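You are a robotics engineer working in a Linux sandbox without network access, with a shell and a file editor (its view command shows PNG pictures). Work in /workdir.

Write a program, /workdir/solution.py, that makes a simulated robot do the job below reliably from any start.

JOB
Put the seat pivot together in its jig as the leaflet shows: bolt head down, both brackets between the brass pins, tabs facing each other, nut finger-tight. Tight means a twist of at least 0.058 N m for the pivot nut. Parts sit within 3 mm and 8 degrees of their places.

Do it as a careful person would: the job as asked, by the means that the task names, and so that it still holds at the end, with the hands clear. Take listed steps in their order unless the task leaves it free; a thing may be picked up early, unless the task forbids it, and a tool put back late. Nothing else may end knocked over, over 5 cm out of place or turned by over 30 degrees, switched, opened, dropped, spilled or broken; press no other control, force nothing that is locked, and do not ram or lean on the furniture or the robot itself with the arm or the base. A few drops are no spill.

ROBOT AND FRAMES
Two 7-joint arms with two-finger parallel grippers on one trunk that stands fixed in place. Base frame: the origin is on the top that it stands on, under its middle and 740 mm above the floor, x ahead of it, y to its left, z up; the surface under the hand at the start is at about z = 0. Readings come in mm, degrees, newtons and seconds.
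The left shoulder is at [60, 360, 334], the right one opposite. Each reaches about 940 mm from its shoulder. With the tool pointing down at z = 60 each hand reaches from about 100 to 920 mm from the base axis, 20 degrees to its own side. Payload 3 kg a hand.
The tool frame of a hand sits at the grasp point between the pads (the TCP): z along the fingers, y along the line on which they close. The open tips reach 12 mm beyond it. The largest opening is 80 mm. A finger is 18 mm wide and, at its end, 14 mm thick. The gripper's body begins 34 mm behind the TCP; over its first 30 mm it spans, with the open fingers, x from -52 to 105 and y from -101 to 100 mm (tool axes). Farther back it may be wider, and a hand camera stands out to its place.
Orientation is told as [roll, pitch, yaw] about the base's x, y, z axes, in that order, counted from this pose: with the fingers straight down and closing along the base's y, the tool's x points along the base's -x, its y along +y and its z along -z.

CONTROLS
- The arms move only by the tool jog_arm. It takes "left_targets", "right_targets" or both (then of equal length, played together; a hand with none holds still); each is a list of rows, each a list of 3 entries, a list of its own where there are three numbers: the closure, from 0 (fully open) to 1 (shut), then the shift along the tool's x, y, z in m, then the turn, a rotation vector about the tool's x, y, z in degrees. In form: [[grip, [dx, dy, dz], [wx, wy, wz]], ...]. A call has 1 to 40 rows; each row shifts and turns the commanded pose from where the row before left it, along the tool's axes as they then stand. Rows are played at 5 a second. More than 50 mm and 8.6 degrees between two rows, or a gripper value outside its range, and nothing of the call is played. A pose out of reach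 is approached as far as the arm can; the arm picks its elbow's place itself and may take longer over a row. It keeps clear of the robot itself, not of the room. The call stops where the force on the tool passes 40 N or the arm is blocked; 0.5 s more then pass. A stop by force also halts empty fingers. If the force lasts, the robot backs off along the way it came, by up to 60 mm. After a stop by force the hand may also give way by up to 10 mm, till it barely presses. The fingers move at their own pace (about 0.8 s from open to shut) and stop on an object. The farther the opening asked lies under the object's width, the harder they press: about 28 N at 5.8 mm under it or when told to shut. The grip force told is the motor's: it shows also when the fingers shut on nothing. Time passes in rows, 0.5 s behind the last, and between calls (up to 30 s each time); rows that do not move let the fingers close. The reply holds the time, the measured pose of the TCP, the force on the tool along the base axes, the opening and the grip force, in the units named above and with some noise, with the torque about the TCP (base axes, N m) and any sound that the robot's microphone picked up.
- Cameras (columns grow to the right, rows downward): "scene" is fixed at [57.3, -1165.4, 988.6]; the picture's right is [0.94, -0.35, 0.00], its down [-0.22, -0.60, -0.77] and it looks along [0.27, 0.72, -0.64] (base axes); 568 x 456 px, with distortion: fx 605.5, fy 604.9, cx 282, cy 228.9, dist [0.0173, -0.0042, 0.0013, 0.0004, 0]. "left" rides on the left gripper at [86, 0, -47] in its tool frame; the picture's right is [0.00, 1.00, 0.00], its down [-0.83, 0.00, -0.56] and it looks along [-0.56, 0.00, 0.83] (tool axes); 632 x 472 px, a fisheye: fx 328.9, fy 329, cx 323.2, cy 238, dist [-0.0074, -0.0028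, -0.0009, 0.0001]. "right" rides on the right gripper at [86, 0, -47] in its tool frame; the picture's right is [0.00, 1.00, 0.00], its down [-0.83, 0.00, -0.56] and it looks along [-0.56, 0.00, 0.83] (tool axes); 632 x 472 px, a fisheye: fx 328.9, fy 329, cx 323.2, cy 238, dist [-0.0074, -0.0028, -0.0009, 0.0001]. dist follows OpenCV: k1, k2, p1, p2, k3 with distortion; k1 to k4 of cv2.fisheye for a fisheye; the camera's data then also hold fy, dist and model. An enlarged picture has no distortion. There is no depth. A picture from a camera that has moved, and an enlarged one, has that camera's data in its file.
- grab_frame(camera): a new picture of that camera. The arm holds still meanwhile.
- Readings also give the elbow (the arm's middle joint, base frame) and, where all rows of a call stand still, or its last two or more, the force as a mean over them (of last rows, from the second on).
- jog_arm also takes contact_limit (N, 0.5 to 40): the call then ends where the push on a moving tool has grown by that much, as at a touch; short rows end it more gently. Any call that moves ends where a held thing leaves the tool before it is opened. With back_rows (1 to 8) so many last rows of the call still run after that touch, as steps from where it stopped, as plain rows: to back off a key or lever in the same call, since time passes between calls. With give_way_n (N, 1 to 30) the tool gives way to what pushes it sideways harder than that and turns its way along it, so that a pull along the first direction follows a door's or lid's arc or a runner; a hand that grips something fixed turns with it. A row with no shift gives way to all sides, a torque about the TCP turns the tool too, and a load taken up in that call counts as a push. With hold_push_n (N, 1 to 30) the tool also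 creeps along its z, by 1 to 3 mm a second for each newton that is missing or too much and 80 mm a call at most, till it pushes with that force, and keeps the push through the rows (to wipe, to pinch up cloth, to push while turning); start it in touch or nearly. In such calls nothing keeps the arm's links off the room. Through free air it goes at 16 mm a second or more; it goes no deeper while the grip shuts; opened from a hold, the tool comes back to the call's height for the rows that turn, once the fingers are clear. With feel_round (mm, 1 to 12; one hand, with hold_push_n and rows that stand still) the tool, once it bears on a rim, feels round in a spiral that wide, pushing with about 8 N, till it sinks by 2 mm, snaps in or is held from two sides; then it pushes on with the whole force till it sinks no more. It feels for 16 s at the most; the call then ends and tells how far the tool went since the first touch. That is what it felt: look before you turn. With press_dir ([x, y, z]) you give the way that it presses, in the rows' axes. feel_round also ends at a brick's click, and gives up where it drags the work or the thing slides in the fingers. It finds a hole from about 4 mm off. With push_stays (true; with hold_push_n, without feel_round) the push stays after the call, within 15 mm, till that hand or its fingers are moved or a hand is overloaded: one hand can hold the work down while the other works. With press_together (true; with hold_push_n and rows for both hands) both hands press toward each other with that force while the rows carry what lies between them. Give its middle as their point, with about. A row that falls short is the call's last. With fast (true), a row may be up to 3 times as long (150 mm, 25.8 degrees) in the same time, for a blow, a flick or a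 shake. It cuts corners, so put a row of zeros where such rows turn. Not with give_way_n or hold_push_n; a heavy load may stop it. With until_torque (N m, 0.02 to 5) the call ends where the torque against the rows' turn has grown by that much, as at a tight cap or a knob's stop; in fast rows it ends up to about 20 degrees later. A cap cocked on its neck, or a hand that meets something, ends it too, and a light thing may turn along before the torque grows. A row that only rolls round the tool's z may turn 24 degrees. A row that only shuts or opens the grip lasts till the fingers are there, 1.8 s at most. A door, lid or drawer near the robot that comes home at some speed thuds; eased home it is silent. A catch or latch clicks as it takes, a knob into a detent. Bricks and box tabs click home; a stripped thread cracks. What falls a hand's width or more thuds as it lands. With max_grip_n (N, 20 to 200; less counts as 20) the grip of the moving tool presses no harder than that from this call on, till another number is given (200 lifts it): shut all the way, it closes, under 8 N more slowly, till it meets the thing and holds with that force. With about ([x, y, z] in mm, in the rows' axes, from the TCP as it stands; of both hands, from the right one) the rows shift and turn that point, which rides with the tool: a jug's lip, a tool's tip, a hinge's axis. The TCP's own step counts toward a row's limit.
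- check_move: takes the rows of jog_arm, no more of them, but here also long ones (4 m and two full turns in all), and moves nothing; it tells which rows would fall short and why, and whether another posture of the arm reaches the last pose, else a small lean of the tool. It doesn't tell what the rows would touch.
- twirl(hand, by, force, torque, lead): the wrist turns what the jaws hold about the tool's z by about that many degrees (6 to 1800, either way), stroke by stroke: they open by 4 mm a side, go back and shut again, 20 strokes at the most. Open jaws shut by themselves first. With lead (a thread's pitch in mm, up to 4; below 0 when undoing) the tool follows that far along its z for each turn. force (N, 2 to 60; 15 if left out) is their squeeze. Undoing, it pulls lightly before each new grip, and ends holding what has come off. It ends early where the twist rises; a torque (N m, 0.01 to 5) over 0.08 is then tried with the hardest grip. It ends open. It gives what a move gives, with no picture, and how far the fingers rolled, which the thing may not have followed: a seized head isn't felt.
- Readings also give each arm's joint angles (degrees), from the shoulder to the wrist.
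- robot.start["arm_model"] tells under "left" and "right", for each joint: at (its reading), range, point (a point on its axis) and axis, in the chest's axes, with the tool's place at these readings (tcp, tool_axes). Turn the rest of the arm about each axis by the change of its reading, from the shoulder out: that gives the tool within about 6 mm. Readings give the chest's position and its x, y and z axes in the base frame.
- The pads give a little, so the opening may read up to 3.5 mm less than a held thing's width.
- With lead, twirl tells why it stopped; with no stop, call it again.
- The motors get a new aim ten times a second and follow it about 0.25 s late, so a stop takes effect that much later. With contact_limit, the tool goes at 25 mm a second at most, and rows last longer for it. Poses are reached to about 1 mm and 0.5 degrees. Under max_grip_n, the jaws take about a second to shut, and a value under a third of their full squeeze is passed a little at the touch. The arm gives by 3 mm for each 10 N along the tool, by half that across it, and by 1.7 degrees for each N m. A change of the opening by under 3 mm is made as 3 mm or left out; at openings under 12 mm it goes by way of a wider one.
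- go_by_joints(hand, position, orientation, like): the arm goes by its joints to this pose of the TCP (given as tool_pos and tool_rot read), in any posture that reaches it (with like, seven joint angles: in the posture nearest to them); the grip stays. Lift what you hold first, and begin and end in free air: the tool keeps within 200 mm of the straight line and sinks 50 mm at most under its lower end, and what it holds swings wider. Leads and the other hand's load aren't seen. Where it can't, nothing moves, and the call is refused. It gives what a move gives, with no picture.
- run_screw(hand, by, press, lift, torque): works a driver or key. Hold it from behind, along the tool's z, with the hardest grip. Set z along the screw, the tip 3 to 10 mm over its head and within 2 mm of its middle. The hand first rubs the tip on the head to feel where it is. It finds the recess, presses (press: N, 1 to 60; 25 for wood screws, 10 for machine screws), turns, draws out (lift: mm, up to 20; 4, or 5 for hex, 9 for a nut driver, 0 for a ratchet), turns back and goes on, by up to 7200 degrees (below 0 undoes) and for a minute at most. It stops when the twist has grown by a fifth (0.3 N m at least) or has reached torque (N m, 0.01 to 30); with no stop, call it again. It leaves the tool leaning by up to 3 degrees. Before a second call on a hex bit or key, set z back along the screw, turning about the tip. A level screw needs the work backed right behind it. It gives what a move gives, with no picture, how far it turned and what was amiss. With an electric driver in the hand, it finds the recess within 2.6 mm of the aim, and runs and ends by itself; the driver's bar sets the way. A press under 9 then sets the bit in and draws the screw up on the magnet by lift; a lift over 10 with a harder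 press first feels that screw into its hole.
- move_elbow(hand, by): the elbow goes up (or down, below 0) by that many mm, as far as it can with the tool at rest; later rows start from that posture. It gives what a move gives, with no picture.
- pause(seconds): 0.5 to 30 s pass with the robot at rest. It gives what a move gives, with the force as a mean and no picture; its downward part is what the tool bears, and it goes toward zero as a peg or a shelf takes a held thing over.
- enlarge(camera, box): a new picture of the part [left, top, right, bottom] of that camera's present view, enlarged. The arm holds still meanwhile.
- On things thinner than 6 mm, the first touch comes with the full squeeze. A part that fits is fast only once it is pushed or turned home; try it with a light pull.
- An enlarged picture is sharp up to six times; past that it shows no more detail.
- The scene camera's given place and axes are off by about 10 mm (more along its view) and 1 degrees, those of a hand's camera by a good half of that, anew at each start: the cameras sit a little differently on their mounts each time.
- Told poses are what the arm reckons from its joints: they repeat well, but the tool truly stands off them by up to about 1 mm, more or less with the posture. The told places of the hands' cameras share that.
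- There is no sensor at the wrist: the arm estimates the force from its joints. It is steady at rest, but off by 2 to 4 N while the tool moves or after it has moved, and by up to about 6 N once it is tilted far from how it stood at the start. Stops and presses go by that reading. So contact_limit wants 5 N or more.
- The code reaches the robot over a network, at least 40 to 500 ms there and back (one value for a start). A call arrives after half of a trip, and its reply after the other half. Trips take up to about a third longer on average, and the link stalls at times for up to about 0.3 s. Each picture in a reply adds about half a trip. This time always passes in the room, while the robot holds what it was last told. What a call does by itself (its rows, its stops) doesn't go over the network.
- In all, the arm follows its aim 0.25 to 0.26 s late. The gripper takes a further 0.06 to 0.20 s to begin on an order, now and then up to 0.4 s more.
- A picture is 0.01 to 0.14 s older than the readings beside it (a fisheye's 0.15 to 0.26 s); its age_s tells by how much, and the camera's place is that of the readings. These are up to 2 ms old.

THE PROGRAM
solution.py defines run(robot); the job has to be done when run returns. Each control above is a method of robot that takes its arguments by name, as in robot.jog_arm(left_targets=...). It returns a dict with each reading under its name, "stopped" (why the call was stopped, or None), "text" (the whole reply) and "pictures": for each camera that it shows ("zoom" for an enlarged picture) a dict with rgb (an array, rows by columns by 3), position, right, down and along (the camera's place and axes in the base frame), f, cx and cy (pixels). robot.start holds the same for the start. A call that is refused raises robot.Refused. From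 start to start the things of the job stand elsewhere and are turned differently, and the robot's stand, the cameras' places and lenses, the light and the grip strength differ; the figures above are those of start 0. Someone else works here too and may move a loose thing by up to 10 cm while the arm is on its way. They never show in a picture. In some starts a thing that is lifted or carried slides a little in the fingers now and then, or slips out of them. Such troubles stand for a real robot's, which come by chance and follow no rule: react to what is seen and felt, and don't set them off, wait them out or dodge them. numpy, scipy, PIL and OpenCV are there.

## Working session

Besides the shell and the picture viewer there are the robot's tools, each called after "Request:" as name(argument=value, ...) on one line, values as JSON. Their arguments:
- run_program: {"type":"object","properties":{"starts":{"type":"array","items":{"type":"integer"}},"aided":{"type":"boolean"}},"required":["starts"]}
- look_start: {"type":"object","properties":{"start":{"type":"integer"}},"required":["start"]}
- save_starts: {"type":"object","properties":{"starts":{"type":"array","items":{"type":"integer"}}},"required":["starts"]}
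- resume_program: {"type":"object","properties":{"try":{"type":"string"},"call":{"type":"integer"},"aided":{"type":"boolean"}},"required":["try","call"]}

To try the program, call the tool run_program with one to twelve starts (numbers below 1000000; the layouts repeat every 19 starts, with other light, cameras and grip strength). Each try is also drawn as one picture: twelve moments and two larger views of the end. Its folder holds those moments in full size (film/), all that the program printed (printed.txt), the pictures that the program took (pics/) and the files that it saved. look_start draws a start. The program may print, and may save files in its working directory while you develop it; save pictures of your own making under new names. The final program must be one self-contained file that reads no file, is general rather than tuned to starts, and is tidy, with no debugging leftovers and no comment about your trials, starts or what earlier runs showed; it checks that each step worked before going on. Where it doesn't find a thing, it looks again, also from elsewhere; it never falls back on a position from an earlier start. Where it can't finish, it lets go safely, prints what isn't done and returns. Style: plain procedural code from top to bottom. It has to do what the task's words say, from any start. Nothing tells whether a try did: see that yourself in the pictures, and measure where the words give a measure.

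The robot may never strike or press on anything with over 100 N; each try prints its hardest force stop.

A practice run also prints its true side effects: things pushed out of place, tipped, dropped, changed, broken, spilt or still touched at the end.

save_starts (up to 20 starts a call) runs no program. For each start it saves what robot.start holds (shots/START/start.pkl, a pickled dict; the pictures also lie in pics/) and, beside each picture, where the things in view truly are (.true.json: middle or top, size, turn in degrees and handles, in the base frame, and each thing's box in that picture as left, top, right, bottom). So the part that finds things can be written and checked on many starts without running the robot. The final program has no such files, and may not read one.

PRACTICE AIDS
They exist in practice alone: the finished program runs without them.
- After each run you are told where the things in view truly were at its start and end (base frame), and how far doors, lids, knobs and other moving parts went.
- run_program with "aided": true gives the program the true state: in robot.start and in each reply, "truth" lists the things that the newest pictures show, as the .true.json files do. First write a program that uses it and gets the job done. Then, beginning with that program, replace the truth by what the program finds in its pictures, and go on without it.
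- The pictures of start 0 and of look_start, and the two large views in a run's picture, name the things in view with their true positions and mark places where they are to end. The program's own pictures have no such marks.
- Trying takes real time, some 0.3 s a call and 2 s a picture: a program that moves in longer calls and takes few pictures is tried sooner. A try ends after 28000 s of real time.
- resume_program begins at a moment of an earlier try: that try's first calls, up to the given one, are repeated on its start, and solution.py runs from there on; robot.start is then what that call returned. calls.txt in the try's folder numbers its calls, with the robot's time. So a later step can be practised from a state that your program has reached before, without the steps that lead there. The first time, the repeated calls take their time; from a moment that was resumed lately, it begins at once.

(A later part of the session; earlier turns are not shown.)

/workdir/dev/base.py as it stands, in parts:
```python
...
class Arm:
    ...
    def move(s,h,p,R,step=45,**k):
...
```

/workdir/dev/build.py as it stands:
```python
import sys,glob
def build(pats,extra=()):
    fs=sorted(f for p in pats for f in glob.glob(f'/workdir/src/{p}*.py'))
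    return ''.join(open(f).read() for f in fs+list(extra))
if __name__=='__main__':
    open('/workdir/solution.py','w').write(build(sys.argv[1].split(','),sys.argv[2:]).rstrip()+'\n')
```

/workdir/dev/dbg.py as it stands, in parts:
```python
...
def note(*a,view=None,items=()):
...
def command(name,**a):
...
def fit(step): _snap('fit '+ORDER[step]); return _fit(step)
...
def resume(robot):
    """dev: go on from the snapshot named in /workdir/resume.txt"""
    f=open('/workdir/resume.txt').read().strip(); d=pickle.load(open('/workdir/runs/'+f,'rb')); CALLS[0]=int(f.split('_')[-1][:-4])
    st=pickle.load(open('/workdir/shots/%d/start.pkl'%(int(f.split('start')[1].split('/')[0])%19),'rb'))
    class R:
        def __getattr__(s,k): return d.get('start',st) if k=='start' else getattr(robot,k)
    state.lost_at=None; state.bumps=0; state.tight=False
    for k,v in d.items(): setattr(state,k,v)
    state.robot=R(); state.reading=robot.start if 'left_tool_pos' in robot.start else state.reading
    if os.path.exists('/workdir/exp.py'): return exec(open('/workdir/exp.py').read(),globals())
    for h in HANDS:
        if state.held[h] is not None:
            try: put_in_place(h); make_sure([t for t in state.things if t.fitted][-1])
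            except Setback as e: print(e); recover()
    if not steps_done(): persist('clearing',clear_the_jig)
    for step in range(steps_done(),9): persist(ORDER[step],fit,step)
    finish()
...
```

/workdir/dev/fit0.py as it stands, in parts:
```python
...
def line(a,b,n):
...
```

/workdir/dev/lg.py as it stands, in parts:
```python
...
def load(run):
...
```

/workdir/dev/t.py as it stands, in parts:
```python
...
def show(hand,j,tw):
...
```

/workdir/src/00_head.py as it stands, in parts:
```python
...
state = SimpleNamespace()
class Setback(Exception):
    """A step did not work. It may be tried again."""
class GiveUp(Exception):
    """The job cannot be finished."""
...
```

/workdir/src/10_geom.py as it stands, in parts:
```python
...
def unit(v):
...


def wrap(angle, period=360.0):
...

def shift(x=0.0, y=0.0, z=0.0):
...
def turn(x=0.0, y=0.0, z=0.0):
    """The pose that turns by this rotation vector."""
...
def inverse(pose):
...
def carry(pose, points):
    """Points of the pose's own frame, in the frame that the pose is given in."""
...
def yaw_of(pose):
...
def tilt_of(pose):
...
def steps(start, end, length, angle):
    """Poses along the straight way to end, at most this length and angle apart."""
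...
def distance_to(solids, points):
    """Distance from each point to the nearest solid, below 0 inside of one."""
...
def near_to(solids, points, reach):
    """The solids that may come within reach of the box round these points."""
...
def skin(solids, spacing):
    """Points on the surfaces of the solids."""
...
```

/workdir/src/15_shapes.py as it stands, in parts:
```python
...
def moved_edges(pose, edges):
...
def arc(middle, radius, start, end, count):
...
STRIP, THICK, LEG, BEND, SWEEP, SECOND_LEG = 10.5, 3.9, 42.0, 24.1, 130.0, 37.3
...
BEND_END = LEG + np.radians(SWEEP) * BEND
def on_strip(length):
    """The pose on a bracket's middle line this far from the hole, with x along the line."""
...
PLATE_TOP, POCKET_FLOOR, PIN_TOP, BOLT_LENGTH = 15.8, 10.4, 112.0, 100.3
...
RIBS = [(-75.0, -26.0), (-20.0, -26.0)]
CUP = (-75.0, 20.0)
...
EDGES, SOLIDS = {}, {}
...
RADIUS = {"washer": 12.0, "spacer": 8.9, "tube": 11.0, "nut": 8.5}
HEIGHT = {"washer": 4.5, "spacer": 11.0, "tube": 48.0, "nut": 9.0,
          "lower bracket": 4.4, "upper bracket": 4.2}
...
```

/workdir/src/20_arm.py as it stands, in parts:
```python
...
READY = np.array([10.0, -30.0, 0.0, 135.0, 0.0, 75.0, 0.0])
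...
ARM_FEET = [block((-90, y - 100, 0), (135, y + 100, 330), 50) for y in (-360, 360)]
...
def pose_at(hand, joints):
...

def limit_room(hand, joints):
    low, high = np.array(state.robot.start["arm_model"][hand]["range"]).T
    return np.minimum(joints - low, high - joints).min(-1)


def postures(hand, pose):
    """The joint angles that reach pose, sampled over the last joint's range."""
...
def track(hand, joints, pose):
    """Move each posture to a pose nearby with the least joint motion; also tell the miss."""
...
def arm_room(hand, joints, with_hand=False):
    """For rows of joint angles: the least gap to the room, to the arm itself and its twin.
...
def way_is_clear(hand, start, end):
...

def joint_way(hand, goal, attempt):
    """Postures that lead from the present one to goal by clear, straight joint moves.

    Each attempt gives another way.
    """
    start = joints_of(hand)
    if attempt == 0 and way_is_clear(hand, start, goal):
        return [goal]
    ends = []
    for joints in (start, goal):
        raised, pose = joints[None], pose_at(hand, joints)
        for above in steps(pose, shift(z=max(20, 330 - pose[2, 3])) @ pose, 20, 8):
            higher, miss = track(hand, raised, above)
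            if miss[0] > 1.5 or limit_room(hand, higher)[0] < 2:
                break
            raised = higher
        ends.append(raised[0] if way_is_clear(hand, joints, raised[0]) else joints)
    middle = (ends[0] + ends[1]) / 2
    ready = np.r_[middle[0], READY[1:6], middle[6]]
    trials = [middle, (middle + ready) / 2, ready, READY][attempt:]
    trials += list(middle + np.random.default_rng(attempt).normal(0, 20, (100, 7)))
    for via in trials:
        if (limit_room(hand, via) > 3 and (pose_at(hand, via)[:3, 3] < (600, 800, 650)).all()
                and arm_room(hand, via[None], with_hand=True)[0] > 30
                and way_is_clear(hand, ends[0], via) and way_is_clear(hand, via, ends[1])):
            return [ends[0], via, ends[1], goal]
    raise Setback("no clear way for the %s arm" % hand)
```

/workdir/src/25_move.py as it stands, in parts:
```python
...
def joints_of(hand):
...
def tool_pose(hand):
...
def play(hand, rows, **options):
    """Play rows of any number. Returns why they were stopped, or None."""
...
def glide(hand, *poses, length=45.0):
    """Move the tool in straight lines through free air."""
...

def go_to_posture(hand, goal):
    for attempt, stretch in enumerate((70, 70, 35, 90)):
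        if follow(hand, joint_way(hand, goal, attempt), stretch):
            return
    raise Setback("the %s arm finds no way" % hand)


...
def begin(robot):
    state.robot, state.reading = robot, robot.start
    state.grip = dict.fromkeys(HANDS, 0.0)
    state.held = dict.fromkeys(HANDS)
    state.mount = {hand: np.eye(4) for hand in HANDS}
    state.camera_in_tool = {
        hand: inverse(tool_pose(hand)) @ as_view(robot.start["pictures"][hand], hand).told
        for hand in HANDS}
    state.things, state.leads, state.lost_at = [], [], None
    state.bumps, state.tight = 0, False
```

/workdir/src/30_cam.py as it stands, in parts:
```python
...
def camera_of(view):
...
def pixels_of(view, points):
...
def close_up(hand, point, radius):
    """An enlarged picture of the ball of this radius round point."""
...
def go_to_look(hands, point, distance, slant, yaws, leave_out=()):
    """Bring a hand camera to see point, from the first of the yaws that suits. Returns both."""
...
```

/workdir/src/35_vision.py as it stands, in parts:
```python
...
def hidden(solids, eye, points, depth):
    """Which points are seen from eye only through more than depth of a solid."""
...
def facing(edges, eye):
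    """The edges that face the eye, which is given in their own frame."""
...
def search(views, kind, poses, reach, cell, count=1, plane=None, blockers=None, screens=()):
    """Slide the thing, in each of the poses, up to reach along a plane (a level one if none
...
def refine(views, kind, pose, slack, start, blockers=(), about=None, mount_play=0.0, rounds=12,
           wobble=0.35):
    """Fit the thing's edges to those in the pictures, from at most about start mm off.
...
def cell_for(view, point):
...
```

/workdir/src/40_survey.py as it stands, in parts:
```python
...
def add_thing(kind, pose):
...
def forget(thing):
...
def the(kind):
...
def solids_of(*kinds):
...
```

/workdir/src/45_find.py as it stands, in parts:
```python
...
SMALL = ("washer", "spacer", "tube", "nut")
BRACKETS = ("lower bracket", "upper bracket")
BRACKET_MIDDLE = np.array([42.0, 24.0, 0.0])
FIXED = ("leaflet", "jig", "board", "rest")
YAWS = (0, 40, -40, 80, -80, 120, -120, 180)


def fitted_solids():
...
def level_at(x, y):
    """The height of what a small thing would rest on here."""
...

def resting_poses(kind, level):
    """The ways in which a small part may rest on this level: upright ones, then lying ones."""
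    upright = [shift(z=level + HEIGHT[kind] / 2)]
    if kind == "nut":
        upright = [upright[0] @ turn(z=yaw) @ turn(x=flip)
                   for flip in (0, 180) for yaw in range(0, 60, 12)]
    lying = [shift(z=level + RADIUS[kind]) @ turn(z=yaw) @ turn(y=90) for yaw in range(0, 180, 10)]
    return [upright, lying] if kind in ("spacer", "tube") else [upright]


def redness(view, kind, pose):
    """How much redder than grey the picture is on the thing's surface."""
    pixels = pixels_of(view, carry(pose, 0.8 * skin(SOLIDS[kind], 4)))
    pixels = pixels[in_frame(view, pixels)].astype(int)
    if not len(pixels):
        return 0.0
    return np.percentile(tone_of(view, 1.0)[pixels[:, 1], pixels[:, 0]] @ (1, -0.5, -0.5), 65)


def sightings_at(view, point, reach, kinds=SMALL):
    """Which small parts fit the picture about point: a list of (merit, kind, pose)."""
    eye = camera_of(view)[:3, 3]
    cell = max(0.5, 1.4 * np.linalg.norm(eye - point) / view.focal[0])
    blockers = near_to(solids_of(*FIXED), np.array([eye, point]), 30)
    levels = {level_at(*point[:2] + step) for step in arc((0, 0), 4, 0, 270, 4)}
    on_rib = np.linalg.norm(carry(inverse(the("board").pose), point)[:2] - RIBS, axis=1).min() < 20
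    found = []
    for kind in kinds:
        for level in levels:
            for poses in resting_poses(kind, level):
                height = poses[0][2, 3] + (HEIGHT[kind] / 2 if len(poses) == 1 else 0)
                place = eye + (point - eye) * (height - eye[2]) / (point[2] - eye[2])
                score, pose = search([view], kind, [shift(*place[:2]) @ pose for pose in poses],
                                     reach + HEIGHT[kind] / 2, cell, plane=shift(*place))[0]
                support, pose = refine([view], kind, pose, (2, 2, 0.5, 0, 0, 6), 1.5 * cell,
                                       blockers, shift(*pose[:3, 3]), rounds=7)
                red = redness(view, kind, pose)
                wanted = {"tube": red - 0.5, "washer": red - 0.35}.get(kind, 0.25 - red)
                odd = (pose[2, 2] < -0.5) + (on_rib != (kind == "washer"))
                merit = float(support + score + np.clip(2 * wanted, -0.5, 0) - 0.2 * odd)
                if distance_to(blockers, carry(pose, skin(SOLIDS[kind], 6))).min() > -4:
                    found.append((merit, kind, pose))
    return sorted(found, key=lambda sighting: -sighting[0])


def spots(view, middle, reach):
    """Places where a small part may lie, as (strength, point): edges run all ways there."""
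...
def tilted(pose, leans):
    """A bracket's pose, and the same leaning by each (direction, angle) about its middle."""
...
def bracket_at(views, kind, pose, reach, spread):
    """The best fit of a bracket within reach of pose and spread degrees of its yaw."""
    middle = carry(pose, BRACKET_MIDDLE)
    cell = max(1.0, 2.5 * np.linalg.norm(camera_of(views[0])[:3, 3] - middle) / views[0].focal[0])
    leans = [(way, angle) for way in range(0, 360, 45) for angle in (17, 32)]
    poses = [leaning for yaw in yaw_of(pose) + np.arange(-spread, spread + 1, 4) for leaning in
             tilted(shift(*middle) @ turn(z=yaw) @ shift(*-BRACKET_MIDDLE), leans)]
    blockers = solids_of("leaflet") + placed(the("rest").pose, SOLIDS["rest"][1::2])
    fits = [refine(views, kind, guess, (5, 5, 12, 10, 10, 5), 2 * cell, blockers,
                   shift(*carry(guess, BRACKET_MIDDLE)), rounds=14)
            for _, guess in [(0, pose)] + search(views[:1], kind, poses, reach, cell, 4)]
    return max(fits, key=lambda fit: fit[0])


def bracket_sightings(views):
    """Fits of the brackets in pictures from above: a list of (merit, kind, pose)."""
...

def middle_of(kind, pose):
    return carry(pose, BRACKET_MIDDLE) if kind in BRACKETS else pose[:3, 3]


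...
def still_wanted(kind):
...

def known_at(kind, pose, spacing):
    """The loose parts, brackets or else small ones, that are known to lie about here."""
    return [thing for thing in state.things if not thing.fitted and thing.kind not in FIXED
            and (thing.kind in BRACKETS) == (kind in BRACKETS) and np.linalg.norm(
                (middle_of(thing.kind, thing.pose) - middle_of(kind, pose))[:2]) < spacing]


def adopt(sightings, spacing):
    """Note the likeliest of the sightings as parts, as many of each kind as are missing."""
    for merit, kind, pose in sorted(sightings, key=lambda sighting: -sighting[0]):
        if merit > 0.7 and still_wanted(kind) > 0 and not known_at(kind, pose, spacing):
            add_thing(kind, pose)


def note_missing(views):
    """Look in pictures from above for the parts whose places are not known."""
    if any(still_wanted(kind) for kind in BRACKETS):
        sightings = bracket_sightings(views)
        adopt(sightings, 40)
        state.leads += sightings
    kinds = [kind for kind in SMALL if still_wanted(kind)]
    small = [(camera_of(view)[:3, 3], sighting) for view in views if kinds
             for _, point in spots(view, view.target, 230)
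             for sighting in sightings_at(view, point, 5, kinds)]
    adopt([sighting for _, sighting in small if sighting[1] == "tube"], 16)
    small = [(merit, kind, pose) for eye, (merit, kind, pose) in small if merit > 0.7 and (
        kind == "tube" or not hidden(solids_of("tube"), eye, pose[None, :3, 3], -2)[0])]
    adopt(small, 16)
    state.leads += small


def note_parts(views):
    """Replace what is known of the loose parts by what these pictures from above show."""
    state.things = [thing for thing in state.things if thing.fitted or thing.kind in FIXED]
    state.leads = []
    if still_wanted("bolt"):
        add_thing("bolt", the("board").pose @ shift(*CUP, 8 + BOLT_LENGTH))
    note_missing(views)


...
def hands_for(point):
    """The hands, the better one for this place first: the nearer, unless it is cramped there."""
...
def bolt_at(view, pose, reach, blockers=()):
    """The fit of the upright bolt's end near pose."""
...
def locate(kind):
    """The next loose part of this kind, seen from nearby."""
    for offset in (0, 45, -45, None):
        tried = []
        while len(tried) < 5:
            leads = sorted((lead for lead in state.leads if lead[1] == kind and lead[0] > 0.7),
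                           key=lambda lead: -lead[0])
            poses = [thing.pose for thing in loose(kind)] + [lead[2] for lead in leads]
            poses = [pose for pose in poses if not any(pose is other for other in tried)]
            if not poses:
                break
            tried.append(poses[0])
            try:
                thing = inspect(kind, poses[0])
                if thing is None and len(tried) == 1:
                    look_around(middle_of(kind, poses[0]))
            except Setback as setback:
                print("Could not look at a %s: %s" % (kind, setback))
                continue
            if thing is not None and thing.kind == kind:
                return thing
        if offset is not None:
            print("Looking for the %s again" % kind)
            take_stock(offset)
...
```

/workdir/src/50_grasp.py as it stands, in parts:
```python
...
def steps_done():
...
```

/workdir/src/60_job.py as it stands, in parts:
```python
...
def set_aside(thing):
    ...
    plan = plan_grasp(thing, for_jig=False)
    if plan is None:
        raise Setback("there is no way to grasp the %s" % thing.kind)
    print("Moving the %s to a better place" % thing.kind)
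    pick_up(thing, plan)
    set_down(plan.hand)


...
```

```bash
cd /workdir && grep -E "tube|upper" runs/025_start4/truth.txt | cut -c1-100 | head -30; sed -n '/^c23[5-9] /p;/^c24[0-9] /p;/^c38[0-9] /p;/^c39[0-9] /p' runs/025_start4/notes.txt | cut -c1-170; grep -h " small " runs/025_*/notes.txt | sed 's/.*small //' | awk '{print $1,$2,$3,$4}' | sort | uniq | tr -d "()[]'" | tr '\n' ';'
```

```text
c1 pivot tube [208, 12, 24] yaw -71 tilt 0
c1 upper hinge bracket [513, -537, 8] yaw -1 tilt 22
c235 pivot tube [208, 12, 69] yaw -72 tilt 0
c237 pivot tube [207, 12, 313] yaw -72 tilt 0
c238 pivot tube [255, -92, 11] yaw 147 tilt 90
c264 pivot tube [255, -92, 56] yaw -33 tilt 90
c266 pivot tube [255, -92, 324] yaw -38 tilt 90
c267 pivot tube [306, -105, 319] yaw -93 tilt 102
c268 pivot tube [371, -130, 319] yaw -121 tilt 180
c269 pivot tube [371, -130, 155] yaw -121 tilt 180
c270 pivot tube [358, -153, 155] yaw -121 tilt 180
c274 pivot tube [371, -128, 150] yaw -121 tilt 176
c275 pivot tube [370, -129, 143] yaw -121 tilt 176
c276 pivot tube [371, -127, 139] yaw -121 tilt 176
c277 pivot tube [371, -129, 136] yaw -121 tilt 175
c278 pivot tube [370, -129, 135] yaw -121 tilt 178
c279 pivot tube [371, -129, 124] yaw -121 tilt 178
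c280 pivot tube [371, -128, 63] yaw -121 tilt 178
c281 pivot tube [371, -129, 60] yaw -121 tilt 179
c282 pivot tube [370, -130, 60] yaw -121 tilt 180
c323 pivot tube [371, -130, 60] yaw -122 tilt 180
c359 pivot tube [370, -129, 60] yaw -122 tilt 180
c385 upper hinge bracket [512, -537, 8] yaw 0 tilt 22
c386 upper hinge bracket [515, -526, 8] yaw -7 tilt 21
c387 upper hinge bracket [516, -526, 8] yaw -7 tilt 22
c409 upper hinge bracket [515, -527, 8] yaw -7 tilt 21
c410 upper hinge bracket [515, -527, 53] yaw -7 tilt 22
c413 upper hinge bracket [516, -526, 311] yaw -7 tilt 22
c414 upper hinge bracket [487, -329, 318] yaw -50 tilt 11
c415 upper hinge bracket [409, -164, 312] yaw -90 tilt 5
c236 335s [38] held tube 0.79 [-0.1   0.1  -0.48] [ 0.14 -0.07 -0.03] 21.80
c236 335s  ===== put left cpu 90 real 547
c238 339s  STOPPED go_by_joints stopped (left hand): the held thing left the tool; the commanded pose is now the measured  [ 58.  -15.6   5.2 133.6   0.8  62.4  40.9] [-6
c238 339s  PRINT Setback with the tube: the left arm was stopped: stopped (left hand): the held thing left the tool; the commanded pose is now the measured one
c246 353s [39] around
c246 353s  ===== fit tube cpu 92 real 566
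c249 358s [40] small [(1.13, 'tube'), (0.28, 'tube'), (0.13, 'washer'), (-0.04, 'spacer')] [254.26 -92.09  10.77]
c249 358s  grasp cost 5.70
c380 549s [68] before grasp upper bracket 0.68 [0.28 0.23 0.7 ]
c384 554s  at grasp [-0.2   0.45  0.05]
c386 558s  STOPPED jog_arm stopped in row 5 (right hand): the held thing left the tool; the commanded pose is now the [-62.9 -25.1  -1.7 125.2  -0.7  79.8 -19.5] [ -45.4 
c386 558s  PRINT Setback with the upper bracket: the right hand did not get there: stopped in row 5 (right hand): the held thing left the tool; the commanded pose is now 
c394 568s [69] around
c394 568s  ===== fit upper bracket cpu 119 real 876
0.59, spacer, 0.46, tube,;0.84, tube, 0.09, washer,;0.9, spacer, 0.09, nut,;0.92, spacer, 0.36, tube,;0.93, spacer, 0.47, tube,;0.96, spacer, 0.3, tube,;1.01, washer, 0.13, tube,;1.05, spacer, 0.46, tube,;1.05, spacer, 0.57, tube,;1.06, washer, 0.1, tube,;1.07, washer, -0.14, tube,;1.1, spacer, 0.57, tube,;1.11, washer, 0.04, tube,;1.12, spacer, 0.59, nut,;1.13, nut, 0.57, spacer,;1.13, tube, 0.28, tube,;1.13, tube, 0.48, spacer,;1.15, nut, 0.55, spacer,;1.18, tube, 0.41, tube,;1.2, nut, 0.57, spacer,;1.22, spacer, 0.63, nut,;1.23, tube, 0.19, spacer,;1.29, tube, 0.3, washer,;1.29, washer, 0.17, tube,;1.3, spacer, 0.69, nut,;1.3, washer, 0.23, tube,;1.33, washer, 0.2, tube,;1.34, spacer, 0.69, nut,;1.37, spacer, 0.74, nut,;1.42, spacer, 0.72, nut,;1.42, spacer, 0.74, nut,;
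```

```bash
cd /workdir && cat > dev/ed.py <<'E'
def sub(p,a,b):
    p='/workdir/'+p; s=open(p).read(); assert s.count(a)==1,(p,a,s.count(a)); open(p,'w').write(s.replace(a,b))
def redef(p,name,new):
    """replace top-level function `name` (and what follows up to the next top-level statement)"""
    import re
    p='/workdir/'+p; s=open(p).read(); m=re.search(r'^(@cache\n)?def %s\(.*?(?=^\S(?<!\))|\Z)'%name,s,re.S|re.M); assert m,name
    open(p,'w').write(s[:m.start()]+(new.strip('\n')+'\n\n\n' if new.strip() else '')+s[m.end():])
E
python3 - <<'E'
import sys; sys.path.insert(0,'dev'); from ed import *
redef('src/20_arm.py','limit_room','''
def limit_room(hand, joints):
    """How far the joints are from their stops, and the elbow from being stretched."""
    low, high = np.array(state.robot.start["arm_model"][hand]["range"]).T
    return np.minimum(np.minimum(joints - low, high - joints).min(-1), joints[..., 3] - 36)
''')
redef('src/20_arm.py','joint_way','''
def raised(hand, joints, height):
    """The posture with the tool drawn straight up to this height, as far as that is clear."""
    result, pose = joints[None], pose_at(hand, joints)
    for above in steps(pose, shift(z=max(20, height - pose[2, 3])) @ pose, 20, 8):
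        higher, miss = track(hand, result, above)
        if miss[0] > 1.5 or limit_room(hand, higher)[0] < 2:
            break
        result = higher
    return result[0] if way_is_clear(hand, joints, result[0]) else joints


def joint_way(hand, goal):
    """Postures that lead to goal by clear, straight joint moves, no higher than need be."""
    start = joints_of(hand)
    if way_is_clear(hand, start, goal):
        return [goal]
    for height in (150, 200, 260, 330):
        ends = [raised(hand, joints, height) for joints in (start, goal)]
        if way_is_clear(hand, *ends):
            return ends + [goal]
    middle = (ends[0] + ends[1]) / 2
    ready = np.r_[middle[0], READY[1:6], middle[6]]
    trials = [(middle + ready) / 2, ready, READY]
    trials += list((middle + ready) / 2 + np.random.default_rng(0).normal(0, 20, (100, 7)))
    for via in trials:
        if (limit_room(hand, via) > 3 and (pose_at(hand, via)[:3, 3] < (600, 800, 650)).all()
                and arm_room(hand, via[None], with_hand=True)[0] > 30
                and way_is_clear(hand, ends[0], via) and way_is_clear(hand, via, ends[1])):
            return [ends[0], via, ends[1], goal]
    raise Setback("no clear way for the %s arm" % hand)
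''')
redef('src/25_move.py','follow','''
def by_joints(hand, joints):
    """Go to a posture in one joint move. Returns False where the robot refuses it."""
    pose = pose_at(hand, joints)
    angles = Rotation.from_matrix((pose @ turn(y=180))[:3, :3]).as_euler("xyz", True)
    try:
        reply = command("go_by_joints", hand=hand, position=pose[:3, 3].tolist(),
                        orientation=angles.tolist(), like=joints.tolist())
    except Refusal:
        note("refused", joints_of(hand), joints, pose[:3, 3])
        return False
    state.bumps += "force" in (reply["stopped"] or "")
    if state.bumps > 1:
        raise GiveUp("the %s arm runs into something" % hand)
    if reply["stopped"] or np.linalg.norm(tool_pose(hand)[:3, 3] - pose[:3, 3]) > 8:
        raise Setback("the %s arm was stopped: %s" % (hand, reply["stopped"]))
    return True


def follow(hand, end):
    """Keep to the straight joint move to end, in short stretches; jog those that are refused."""
    swing = np.abs(end - joints_of(hand)) * (1, 1, 1, 1, 1, 1, 0.6)
    way = np.linspace(joints_of(hand), end, int(np.ceil(swing.max() / 6 - 0.15)) + 1)[1:]
    while len(way):
        longest = int(np.ceil(len(way) / np.ceil(len(way) / 12)))
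        for count in sorted({longest, (longest + 1) // 2, min(longest, 2)}, reverse=True):
            if by_joints(hand, way[count - 1]):
                break
        else:
            glide(hand, *[pose_at(hand, joints) for joints in way[:count]], length=25)
            note("jogged", joints_of(hand) - way[count - 1])
        way = way[count:]
''')
redef('src/25_move.py','go_to_posture','''
def go_to_posture(hand, goal):
    for end in joint_way(hand, goal):
        follow(hand, end)
''')
sub('src/25_move.py','state.things, state.leads, state.lost_at = [], [], None','state.things, state.leads, state.duds, state.lost_at = [], [], [], None')
sub('dev/dbg.py','state.bumps=0;','state.bumps=0; state.duds=[];')
F='src/45_find.py'
sub(F,'''BRACKET_MIDDLE = np.array([42.0, 24.0, 0.0])
''','''BRACKET_MIDDLE = np.array([42.0, 24.0, 0.0])
ENDS_SWAPPED = (on_strip((LEG + BEND_END) / 2) @ turn(y=180)
                @ inverse(on_strip((LEG + BEND_END) / 2)))
''')
redef(F,'resting_poses','''
def resting_poses(kind, level):
    """The ways in which a small part may rest on this level: upright ones, then lying ones."""
    upright = [shift(z=level + HEIGHT[kind] / 2)]
    if kind == "nut":
        upright = [upright[0] @ turn(z=yaw) @ turn(x=flip)
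                   for flip in (0, 180) for yaw in range(0, 60, 12)]
    lying = [shift(z=level + RADIUS[kind]) @ turn(z=yaw) @ turn(y=90) for yaw in range(0, 180, 10)]
    return [upright, lying] if kind in ("spacer", "tube") else [upright]


def is_lying(pose):
    return abs(pose[2, 2]) < 0.7


def heading_of(pose):
    """The yaw of a lying part's axis."""
    return np.degrees(np.arctan2(pose[1, 2], pose[0, 2]))


def borrowed(view, kind, pose):
    """The share of a part's edges that, in this view, run along edges of the fixed things."""
    def strokes(edges):
        pixels = pixels_of(view, edges[:, :3])
        return pixels, unit(pixels_of(view, edges[:, :3] + 0.1 * edges[:, 3:6]) - pixels)

    eye = camera_of(view)[:3, 3]
    known = np.vstack([moved_edges(thing.pose, EDGES[thing.kind])
                       for thing in state.things if thing.kind in FIXED or thing.fitted])
    own, own_ways = strokes(facing(moved_edges(pose, EDGES[kind]), eye))
    other, ways = strokes(facing(known, eye))
    gaps = (own[:, None] - other) * np.linalg.norm(eye - pose[:3, 3]) / view.focal[0]
    along = np.abs((gaps * ways).sum(2)) < 5
    across = np.abs((gaps * ways[:, ::-1] * (1, -1)).sum(2)) < 1.2
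    return (along & across & (np.abs(own_ways @ ways.T) > 0.98)).any(1).mean()
''')
redef(F,'sightings_at','''
def sightings_at(views, point, reach, kinds=SMALL, count=1):
    """Which small parts fit the pictures about point: a list of (merit, kind, pose)."""
    eyes = [camera_of(view)[:3, 3] for view in views]
    cell = max(0.25 + 0.25 * len(views), 1.4 * np.linalg.norm(eyes[0] - point) / views[0].focal[0])
    blockers = near_to(solids_of(*FIXED) + fitted_solids(), np.array(eyes + [point]), 30)
    levels = {level_at(*point[:2] + step) for step in arc((0, 0), 4, 0, 270, 4)}
    on_rib = np.linalg.norm(carry(inverse(the("board").pose), point)[:2] - RIBS, axis=1).min() < 20
    guesses, found = [], []
    for kind in kinds:
        for poses in [poses for level in levels for poses in resting_poses(kind, level)]:
            height = poses[0][2, 3] + (HEIGHT[kind] / 2 if len(poses) == 1 else 0)
            place = eyes[0] + (point - eyes[0]) * (height - eyes[0][2]) / (point[2] - eyes[0][2])
            guesses += [(kind, *guess) for guess in search(
                views, kind, [shift(*place[:2]) @ pose for pose in poses],
                reach + HEIGHT[kind] / 2, cell, count, shift(*place))]
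    for kind, score, pose in guesses:
        support, pose = refine(views, kind, pose, (2, 2, 0.5, 0, 0, 6), 1.5 * cell, blockers,
                               shift(*pose[:3, 3]), rounds=7)
        red = redness(views[0], kind, pose)
        wanted = {"tube": red - 0.5, "washer": red - 0.35}.get(kind, 0.25 - red)
        odd = (kind == "nut" and pose[2, 2] < 0) + (on_rib != (kind == "washer"))
        merit = float(support + score + np.clip(2 * wanted, -0.5, 0) - 0.15 * odd)
        if merit > 0.4 and distance_to(blockers, carry(pose, skin(SOLIDS[kind], 6))).min() > -4:
            found.append((merit - 0.7 * borrowed(views[0], kind, pose), kind, pose))
    return sorted(found, key=lambda sighting: -sighting[0])
''')
redef(F,'middle_of','''
def lying_bolt(middle, heading, rise=-1.5):
    """The pose of a bolt that lies on a flat of its head, its tip raised by this angle."""
    return shift(*middle) @ turn(z=heading) @ turn(y=90 - rise) @ turn(z=30) @ shift(z=50)


def lying_bolt_at(views, pose, reach, spread):
    """The best fit of a lying bolt within reach of pose and spread degrees of its line."""
    middle = middle_of("bolt", pose)
    headings = heading_of(pose) + np.arange(-spread, spread + 1, 1.5)
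    poses = [lying_bolt(middle, heading + back) for heading in headings for back in (0, 180)]
    cell = 1.5 * cell_for(views[0], middle)
    fits = [refine(views, "bolt", guess, (5, 5, 4, 0, 4, 3), 2 * cell, rounds=14,
                   about=shift(*middle_of("bolt", guess)) @ turn(z=heading_of(guess)))
            for _, guess in [(0, pose)] + search(views[:1], "bolt", poses, reach, cell, 6)]
    return max(fits, key=lambda fit: fit[0])


def bolt_sightings(views):
    """Where the bolt may be, by pictures from above: a list of (merit, kind, pose)."""
    found = [(0.72, "bolt", the("board").pose @ shift(*CUP, 8 + BOLT_LENGTH))]
    for view in views:
        middle = np.r_[view.target[:2], 6.0]
        poses = [lying_bolt(middle, heading) for heading in range(0, 360, 3)]
        for score, pose in search([view], "bolt", poses, 200, 1.6, 10, shift(*middle),
                                  screens=solids_of("leaflet") + ARM_FEET):
            support, pose = lying_bolt_at([view], pose, 8, 3)
            found.append((support + score - borrowed(view, "bolt", pose), "bolt", pose))
    return found


def is_large(kind, pose):
    return kind in BRACKETS or kind == "bolt" and is_lying(pose)


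def middle_of(kind, pose):
    if is_large(kind, pose):
        return carry(pose, BRACKET_MIDDLE if kind in BRACKETS else (0, 0, -50))
    return pose[:3, 3]
''')
redef(F,'known_at','''
def known_at(kind, pose, spacing):
    """The loose parts of about this size that are known to lie here."""
    return [thing for thing in state.things if not thing.fitted and thing.kind not in FIXED
            and is_large(thing.kind, thing.pose) == is_large(kind, pose) and np.linalg.norm(
                (middle_of(thing.kind, thing.pose) - middle_of(kind, pose))[:2]) < spacing]
''')
redef(F,'adopt','''
def adopt(sightings, spacing):
    """Note the likeliest of the sightings as parts, as many of each kind as are missing, and
    keep the others as leads. Places that were searched in vain count for less."""
    leads = [(merit - 0.3 * sum(np.linalg.norm(dud - middle_of(kind, pose)[:2]) < 8
                                for dud in state.duds), kind, pose)
             for merit, kind, pose in sightings]
    for merit, kind, pose in sorted(leads, key=lambda lead: -lead[0]):
        if merit > 0.7 and still_wanted(kind) > 0 and not known_at(kind, pose, spacing):
            add_thing(kind, pose)
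    state.leads += [lead for lead in leads if lead[0] > 0.5]
''')
redef(F,'note_missing','''
def note_missing(views):
    """Look in pictures from above for the parts whose places are not known."""
    if still_wanted("bolt") > 0:
        adopt(bolt_sightings(views), 20)
    if any(still_wanted(kind) > 0 for kind in BRACKETS):
        adopt(bracket_sightings(views), 40)
    kinds = [kind for kind in SMALL if still_wanted(kind) > 0]
    small = [(camera_of(view)[:3, 3], sighting) for view in views if kinds
             for _, point in spots(view, view.target, 230)
             for sighting in sightings_at([view], point, 5, kinds)]
    adopt([sighting for _, sighting in small if sighting[1] == "tube"], 16)
    adopt([(merit, kind, pose) for eye, (merit, kind, pose) in small if kind != "tube"
           and not hidden(solids_of("tube"), eye, pose[None, :3, 3], -2)[0]], 16)
''')
redef(F,'note_parts','''
def note_parts(views):
    """Replace what is known of the loose parts by what these pictures from above show."""
    state.things = [thing for thing in state.things
                    if thing.fitted or thing.kind in FIXED + ("bolt",)]
    state.leads = []
    note_missing(views)
''')
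sub(F,'''    poses = [leaning for yaw in yaw_of(pose) + np.arange(-spread, spread + 1, 4) for leaning in
             tilted(shift(*middle) @ turn(z=yaw) @ shift(*-BRACKET_MIDDLE), leans)]
''','''    level = turn(x=180 * (pose[2, 2] < 0)) @ shift(*-BRACKET_MIDDLE)
    poses = [leaning for yaw in yaw_of(pose) + np.arange(-spread, spread + 1, 4)
             for leaning in tilted(shift(*middle) @ turn(z=yaw) @ level, leans)]
''')
redef(F,'inspect','''
def inspect_large(kind, pose, here):
    """Measure a bracket or the lying bolt from two sides. Returns (kind, pose), or None."""
    middle = middle_of(kind, pose)
    hand, yaw = go_to_look(hands_for(middle), middle, 220, 22, YAWS, here)
    views = [close_up(hand, middle, 80)]
    if kind == "bolt":
        first = lying_bolt_at(views, pose, 15, 9)[1]
    else:
        first = bracket_at(views, kind, pose, 15, 12)[1]
    go_to_look([hand], middle, 220, 32, yaw + np.array([90, -90, 130, -130, 55, -55, 180]), here)
    views.append(close_up(hand, middle, 80))
    if kind == "bolt":
        fits = [(*lying_bolt_at(views, first, 8, 3), kind)]
    else:
        fits = [(*bracket_at(views, each, guess, 6, 4), each)
                for guess in (first, first @ ENDS_SWAPPED) for each in BRACKETS]
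    support, pose, kind = max(fits, key=lambda fit: fit[0])
    note(kind, [round(fit[0], 2) for fit in fits], pose[:3, 3], tilt_of(pose), view=views[1], items=[(kind, pose)])
    return (kind, pose) if support > 0.45 else None


def inspect_bolt(kind, pose, here):
    """Measure the standing bolt. Returns (kind, pose), or None."""
    hand = go_to_look(hands_for(pose[:3, 3]), pose[:3, 3], 185, 22, YAWS, here)[0]
    view = close_up(hand, carry(pose, (0, 0, -8)), 28)
    support, pose = bolt_at(view, pose, 8)
    note("bolt", support, pose[:3, 3], view=view, items=[(kind, pose)])
    return (kind, pose) if support > 0.45 else None


def inspect_small(kind, pose, here):
    """Tell which small part is here, by a second view if it lies on its side or is in doubt.

    Returns (kind, pose), or None.
    """
    middle, radius = pose[:3, 3], 24 + HEIGHT[kind] / 2
    hand, yaw = go_to_look(hands_for(middle), middle, 185, 22, YAWS, here)
    views = [close_up(hand, middle, radius)]
    sightings = sightings_at(views, middle, 10, count=2)
    note("small", [(round(m, 2), k) for m, k, _ in sightings[:3]], middle, view=views[0], items=[s[1:] for s in sightings[:1]])
    if not sightings:
        return None
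    merit, kind, pose = sightings[0]
    if merit < 0.95 or is_lying(pose):
        yaws = wrap((heading_of(pose) if is_lying(pose) else yaw + 90)
                    + np.array([0, 180, 30, -30, 210, 150, 60, -60]))
        go_to_look([hand], middle, 185, 38, yaws, here)
        views.append(close_up(hand, pose[:3, 3], radius))
        merit, kind, pose = (sightings_at(views, pose[:3, 3], 7, count=2) + [(0, kind, pose)])[0]
        note("second", merit, kind, pose[:3, 3], tilt_of(pose), view=views[1], items=[(kind, pose)])
    return (kind, pose) if merit > 0.68 else None


def inspect(kind, pose):
    """Look closely at a place where a part may lie. Returns the part that is there, if any."""
    middle, here = middle_of(kind, pose)[:2], known_at(kind, pose, 14)
    look = inspect_large if is_large(kind, pose) else inspect_small if kind in SMALL else inspect_bolt
    found = look(kind, pose, here)
    for thing in here:
        forget(thing)
    state.leads = [lead for lead in state.leads
                   if np.linalg.norm(middle_of(*lead[1:])[:2] - middle) > 10]
    if found is None:
        state.duds.append(middle)
        return None
    for thing in known_at(*found, 8):
        forget(thing)
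    return add_thing(*found)
''')
sub(F,'''            leads = sorted((lead for lead in state.leads if lead[1] == kind and lead[0] > 0.7),
                           key=lambda lead: -lead[0])
''','''            leads = sorted((lead for lead in state.leads if lead[1] == kind
                            and not known_at(kind, lead[2], 10)), key=lambda lead: -lead[0])
''')
E
sed -n '/^def locate/,$p' src/45_find.py; cat dev/t_stock.py
```

```text
def locate(kind):
    """The next loose part of this kind, seen from nearby."""
    for offset in (0, 45, -45, None):
        tried = []
        while len(tried) < 5:
            leads = sorted((lead for lead in state.leads if lead[1] == kind
                            and not known_at(kind, lead[2], 10)), key=lambda lead: -lead[0])
            poses = [thing.pose for thing in loose(kind)] + [lead[2] for lead in leads]
            poses = [pose for pose in poses if not any(pose is other for other in tried)]
            if not poses:
                break
            tried.append(poses[0])
            try:
                thing = inspect(kind, poses[0])
                if thing is None and len(tried) == 1:
                    look_around(middle_of(kind, poses[0]))
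            except Setback as setback:
                print("Could not look at a %s: %s" % (kind, setback))
                continue
            if thing is not None and thing.kind == kind:
                return thing
        if offset is not None:
            print("Looking for the %s again" % kind)
            take_stock(offset)
    raise Setback("the %s was not found" % kind)


from env import *
for i in map(int,sys.argv[1:]):
    L,T=rough_log(i); t0=time.time(); note_parts(zooms(L)); out=[]
    for t in T:
        k=t['name'].replace(' hinge','').replace('leather ','').replace('pivot ','')
        if k in ORDER and k!='bolt':
            c=np.array(t['centre']); cen=lambda kk,p:carry(p,(33,37,0)) if kk in BRACKETS else p[:3,3]
            m=[x.kind for x in state.things if x.kind in ORDER and np.linalg.norm((cen(x.kind,x.pose)-c)[:2])<(25 if k in BRACKETS else 8)]
            if k not in m: out.append((k,m,[round(l[0],2) for l in state.leads if l[1]==k and np.linalg.norm((cen(k,l[2])-c)[:2])<10][:3],[(round(l[0],2),l[2][:2,3].round().tolist()) for l in sorted(state.leads,key=lambda l:-l[0]) if l[1]==k][:4]))
    print(i,out,len(state.leads),round(time.time()-t0),flush=True)
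    pickle.dump(state.things,open(f'cache/things{i}.pkl','wb'))
```

```bash
cd /workdir && python3 - <<'E'
import sys; sys.path.insert(0,'dev'); from ed import *
sub('src/45_find.py','''            leads = sorted((lead for lead in state.leads if lead[1] == kind
                            and not known_at(kind, lead[2], 10)), key=lambda lead: -lead[0])
''','''            leads = sorted((lead for lead in state.leads if lead[1] == kind),
                           key=lambda lead: -lead[0])
''')
sub('src/60_job.py','''    if plan is None:
        raise Setback("there is no way to grasp''','''    if plan is None:
        forget(thing)
        state.duds.append(middle_of(thing.kind, thing.pose)[:2])
        raise Setback("there is no way to grasp''')
sub('dev/t_stock.py',"t0=time.time(); note_parts","t0=time.time(); add_thing('bolt',the('board').pose@shift(*CUP,8+BOLT_LENGTH)); note_parts")
E
cd dev; (python3 t_stock.py 0 1 2 3 4 5 6 7 8 9 > /tmp/p1.txt 2>&1 & python3 t_stock.py 10 11 12 13 14 15 16 17 18 > /tmp/p2.txt 2>&1; wait); cat /tmp/p1.txt /tmp/p2.txt | cut -c1-260
```

```text
0 [] 83 51
1 [] 88 47
2 [] 86 45
3 [] 85 36
4 [] 132 46
5 [] 76 51
6 [] 123 53
7 [] 85 38
8 [] 94 42
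9 [] 65 32
10 [] 75 37
11 [] 96 45
12 [] 60 39
13 [] 84 43
14 [] 77 40
15 [] 106 51
16 [] 91 49
17 [] 69 43
18 [] 74 36
```

```bash
cd /workdir && cat >> dev/dbg.py <<'E'
import re,json
DROPS=json.load(open('/workdir/drops.json')).get(re.search(r'start(\d+)',os.getcwd()).group(1),[])
_by_joints=by_joints
def by_joints(hand,joints):
    r=_by_joints(hand,joints)
    if r and state.held[hand] is not None and steps_done() in DROPS and tool_pose(hand)[2,3]>100:
        DROPS.remove(steps_done()); way=tool_pose(hand)[:3,:3].T@unit((the('jig').pose-tool_pose(hand))[:3,3]*(1,1,0))*0.02
        state.grip[hand]=1-(state.held[hand].width+14)/80; note('FORCED DROP',state.held[hand].kind,tool_pose(hand)[:3,3])
        play(hand,[[state.grip[hand],way.tolist(),[0,0,0]]]*3); raise Setback('forced drop')
    return r
E
echo '{"19":[0,3,8],"22":[0,1,5,8],"24":[0,2,7,8]}' > drops.json; python3 dev/build.py 0,1,2,3,4,5,6 dev/dbg.py
```

```text
(no output)
```

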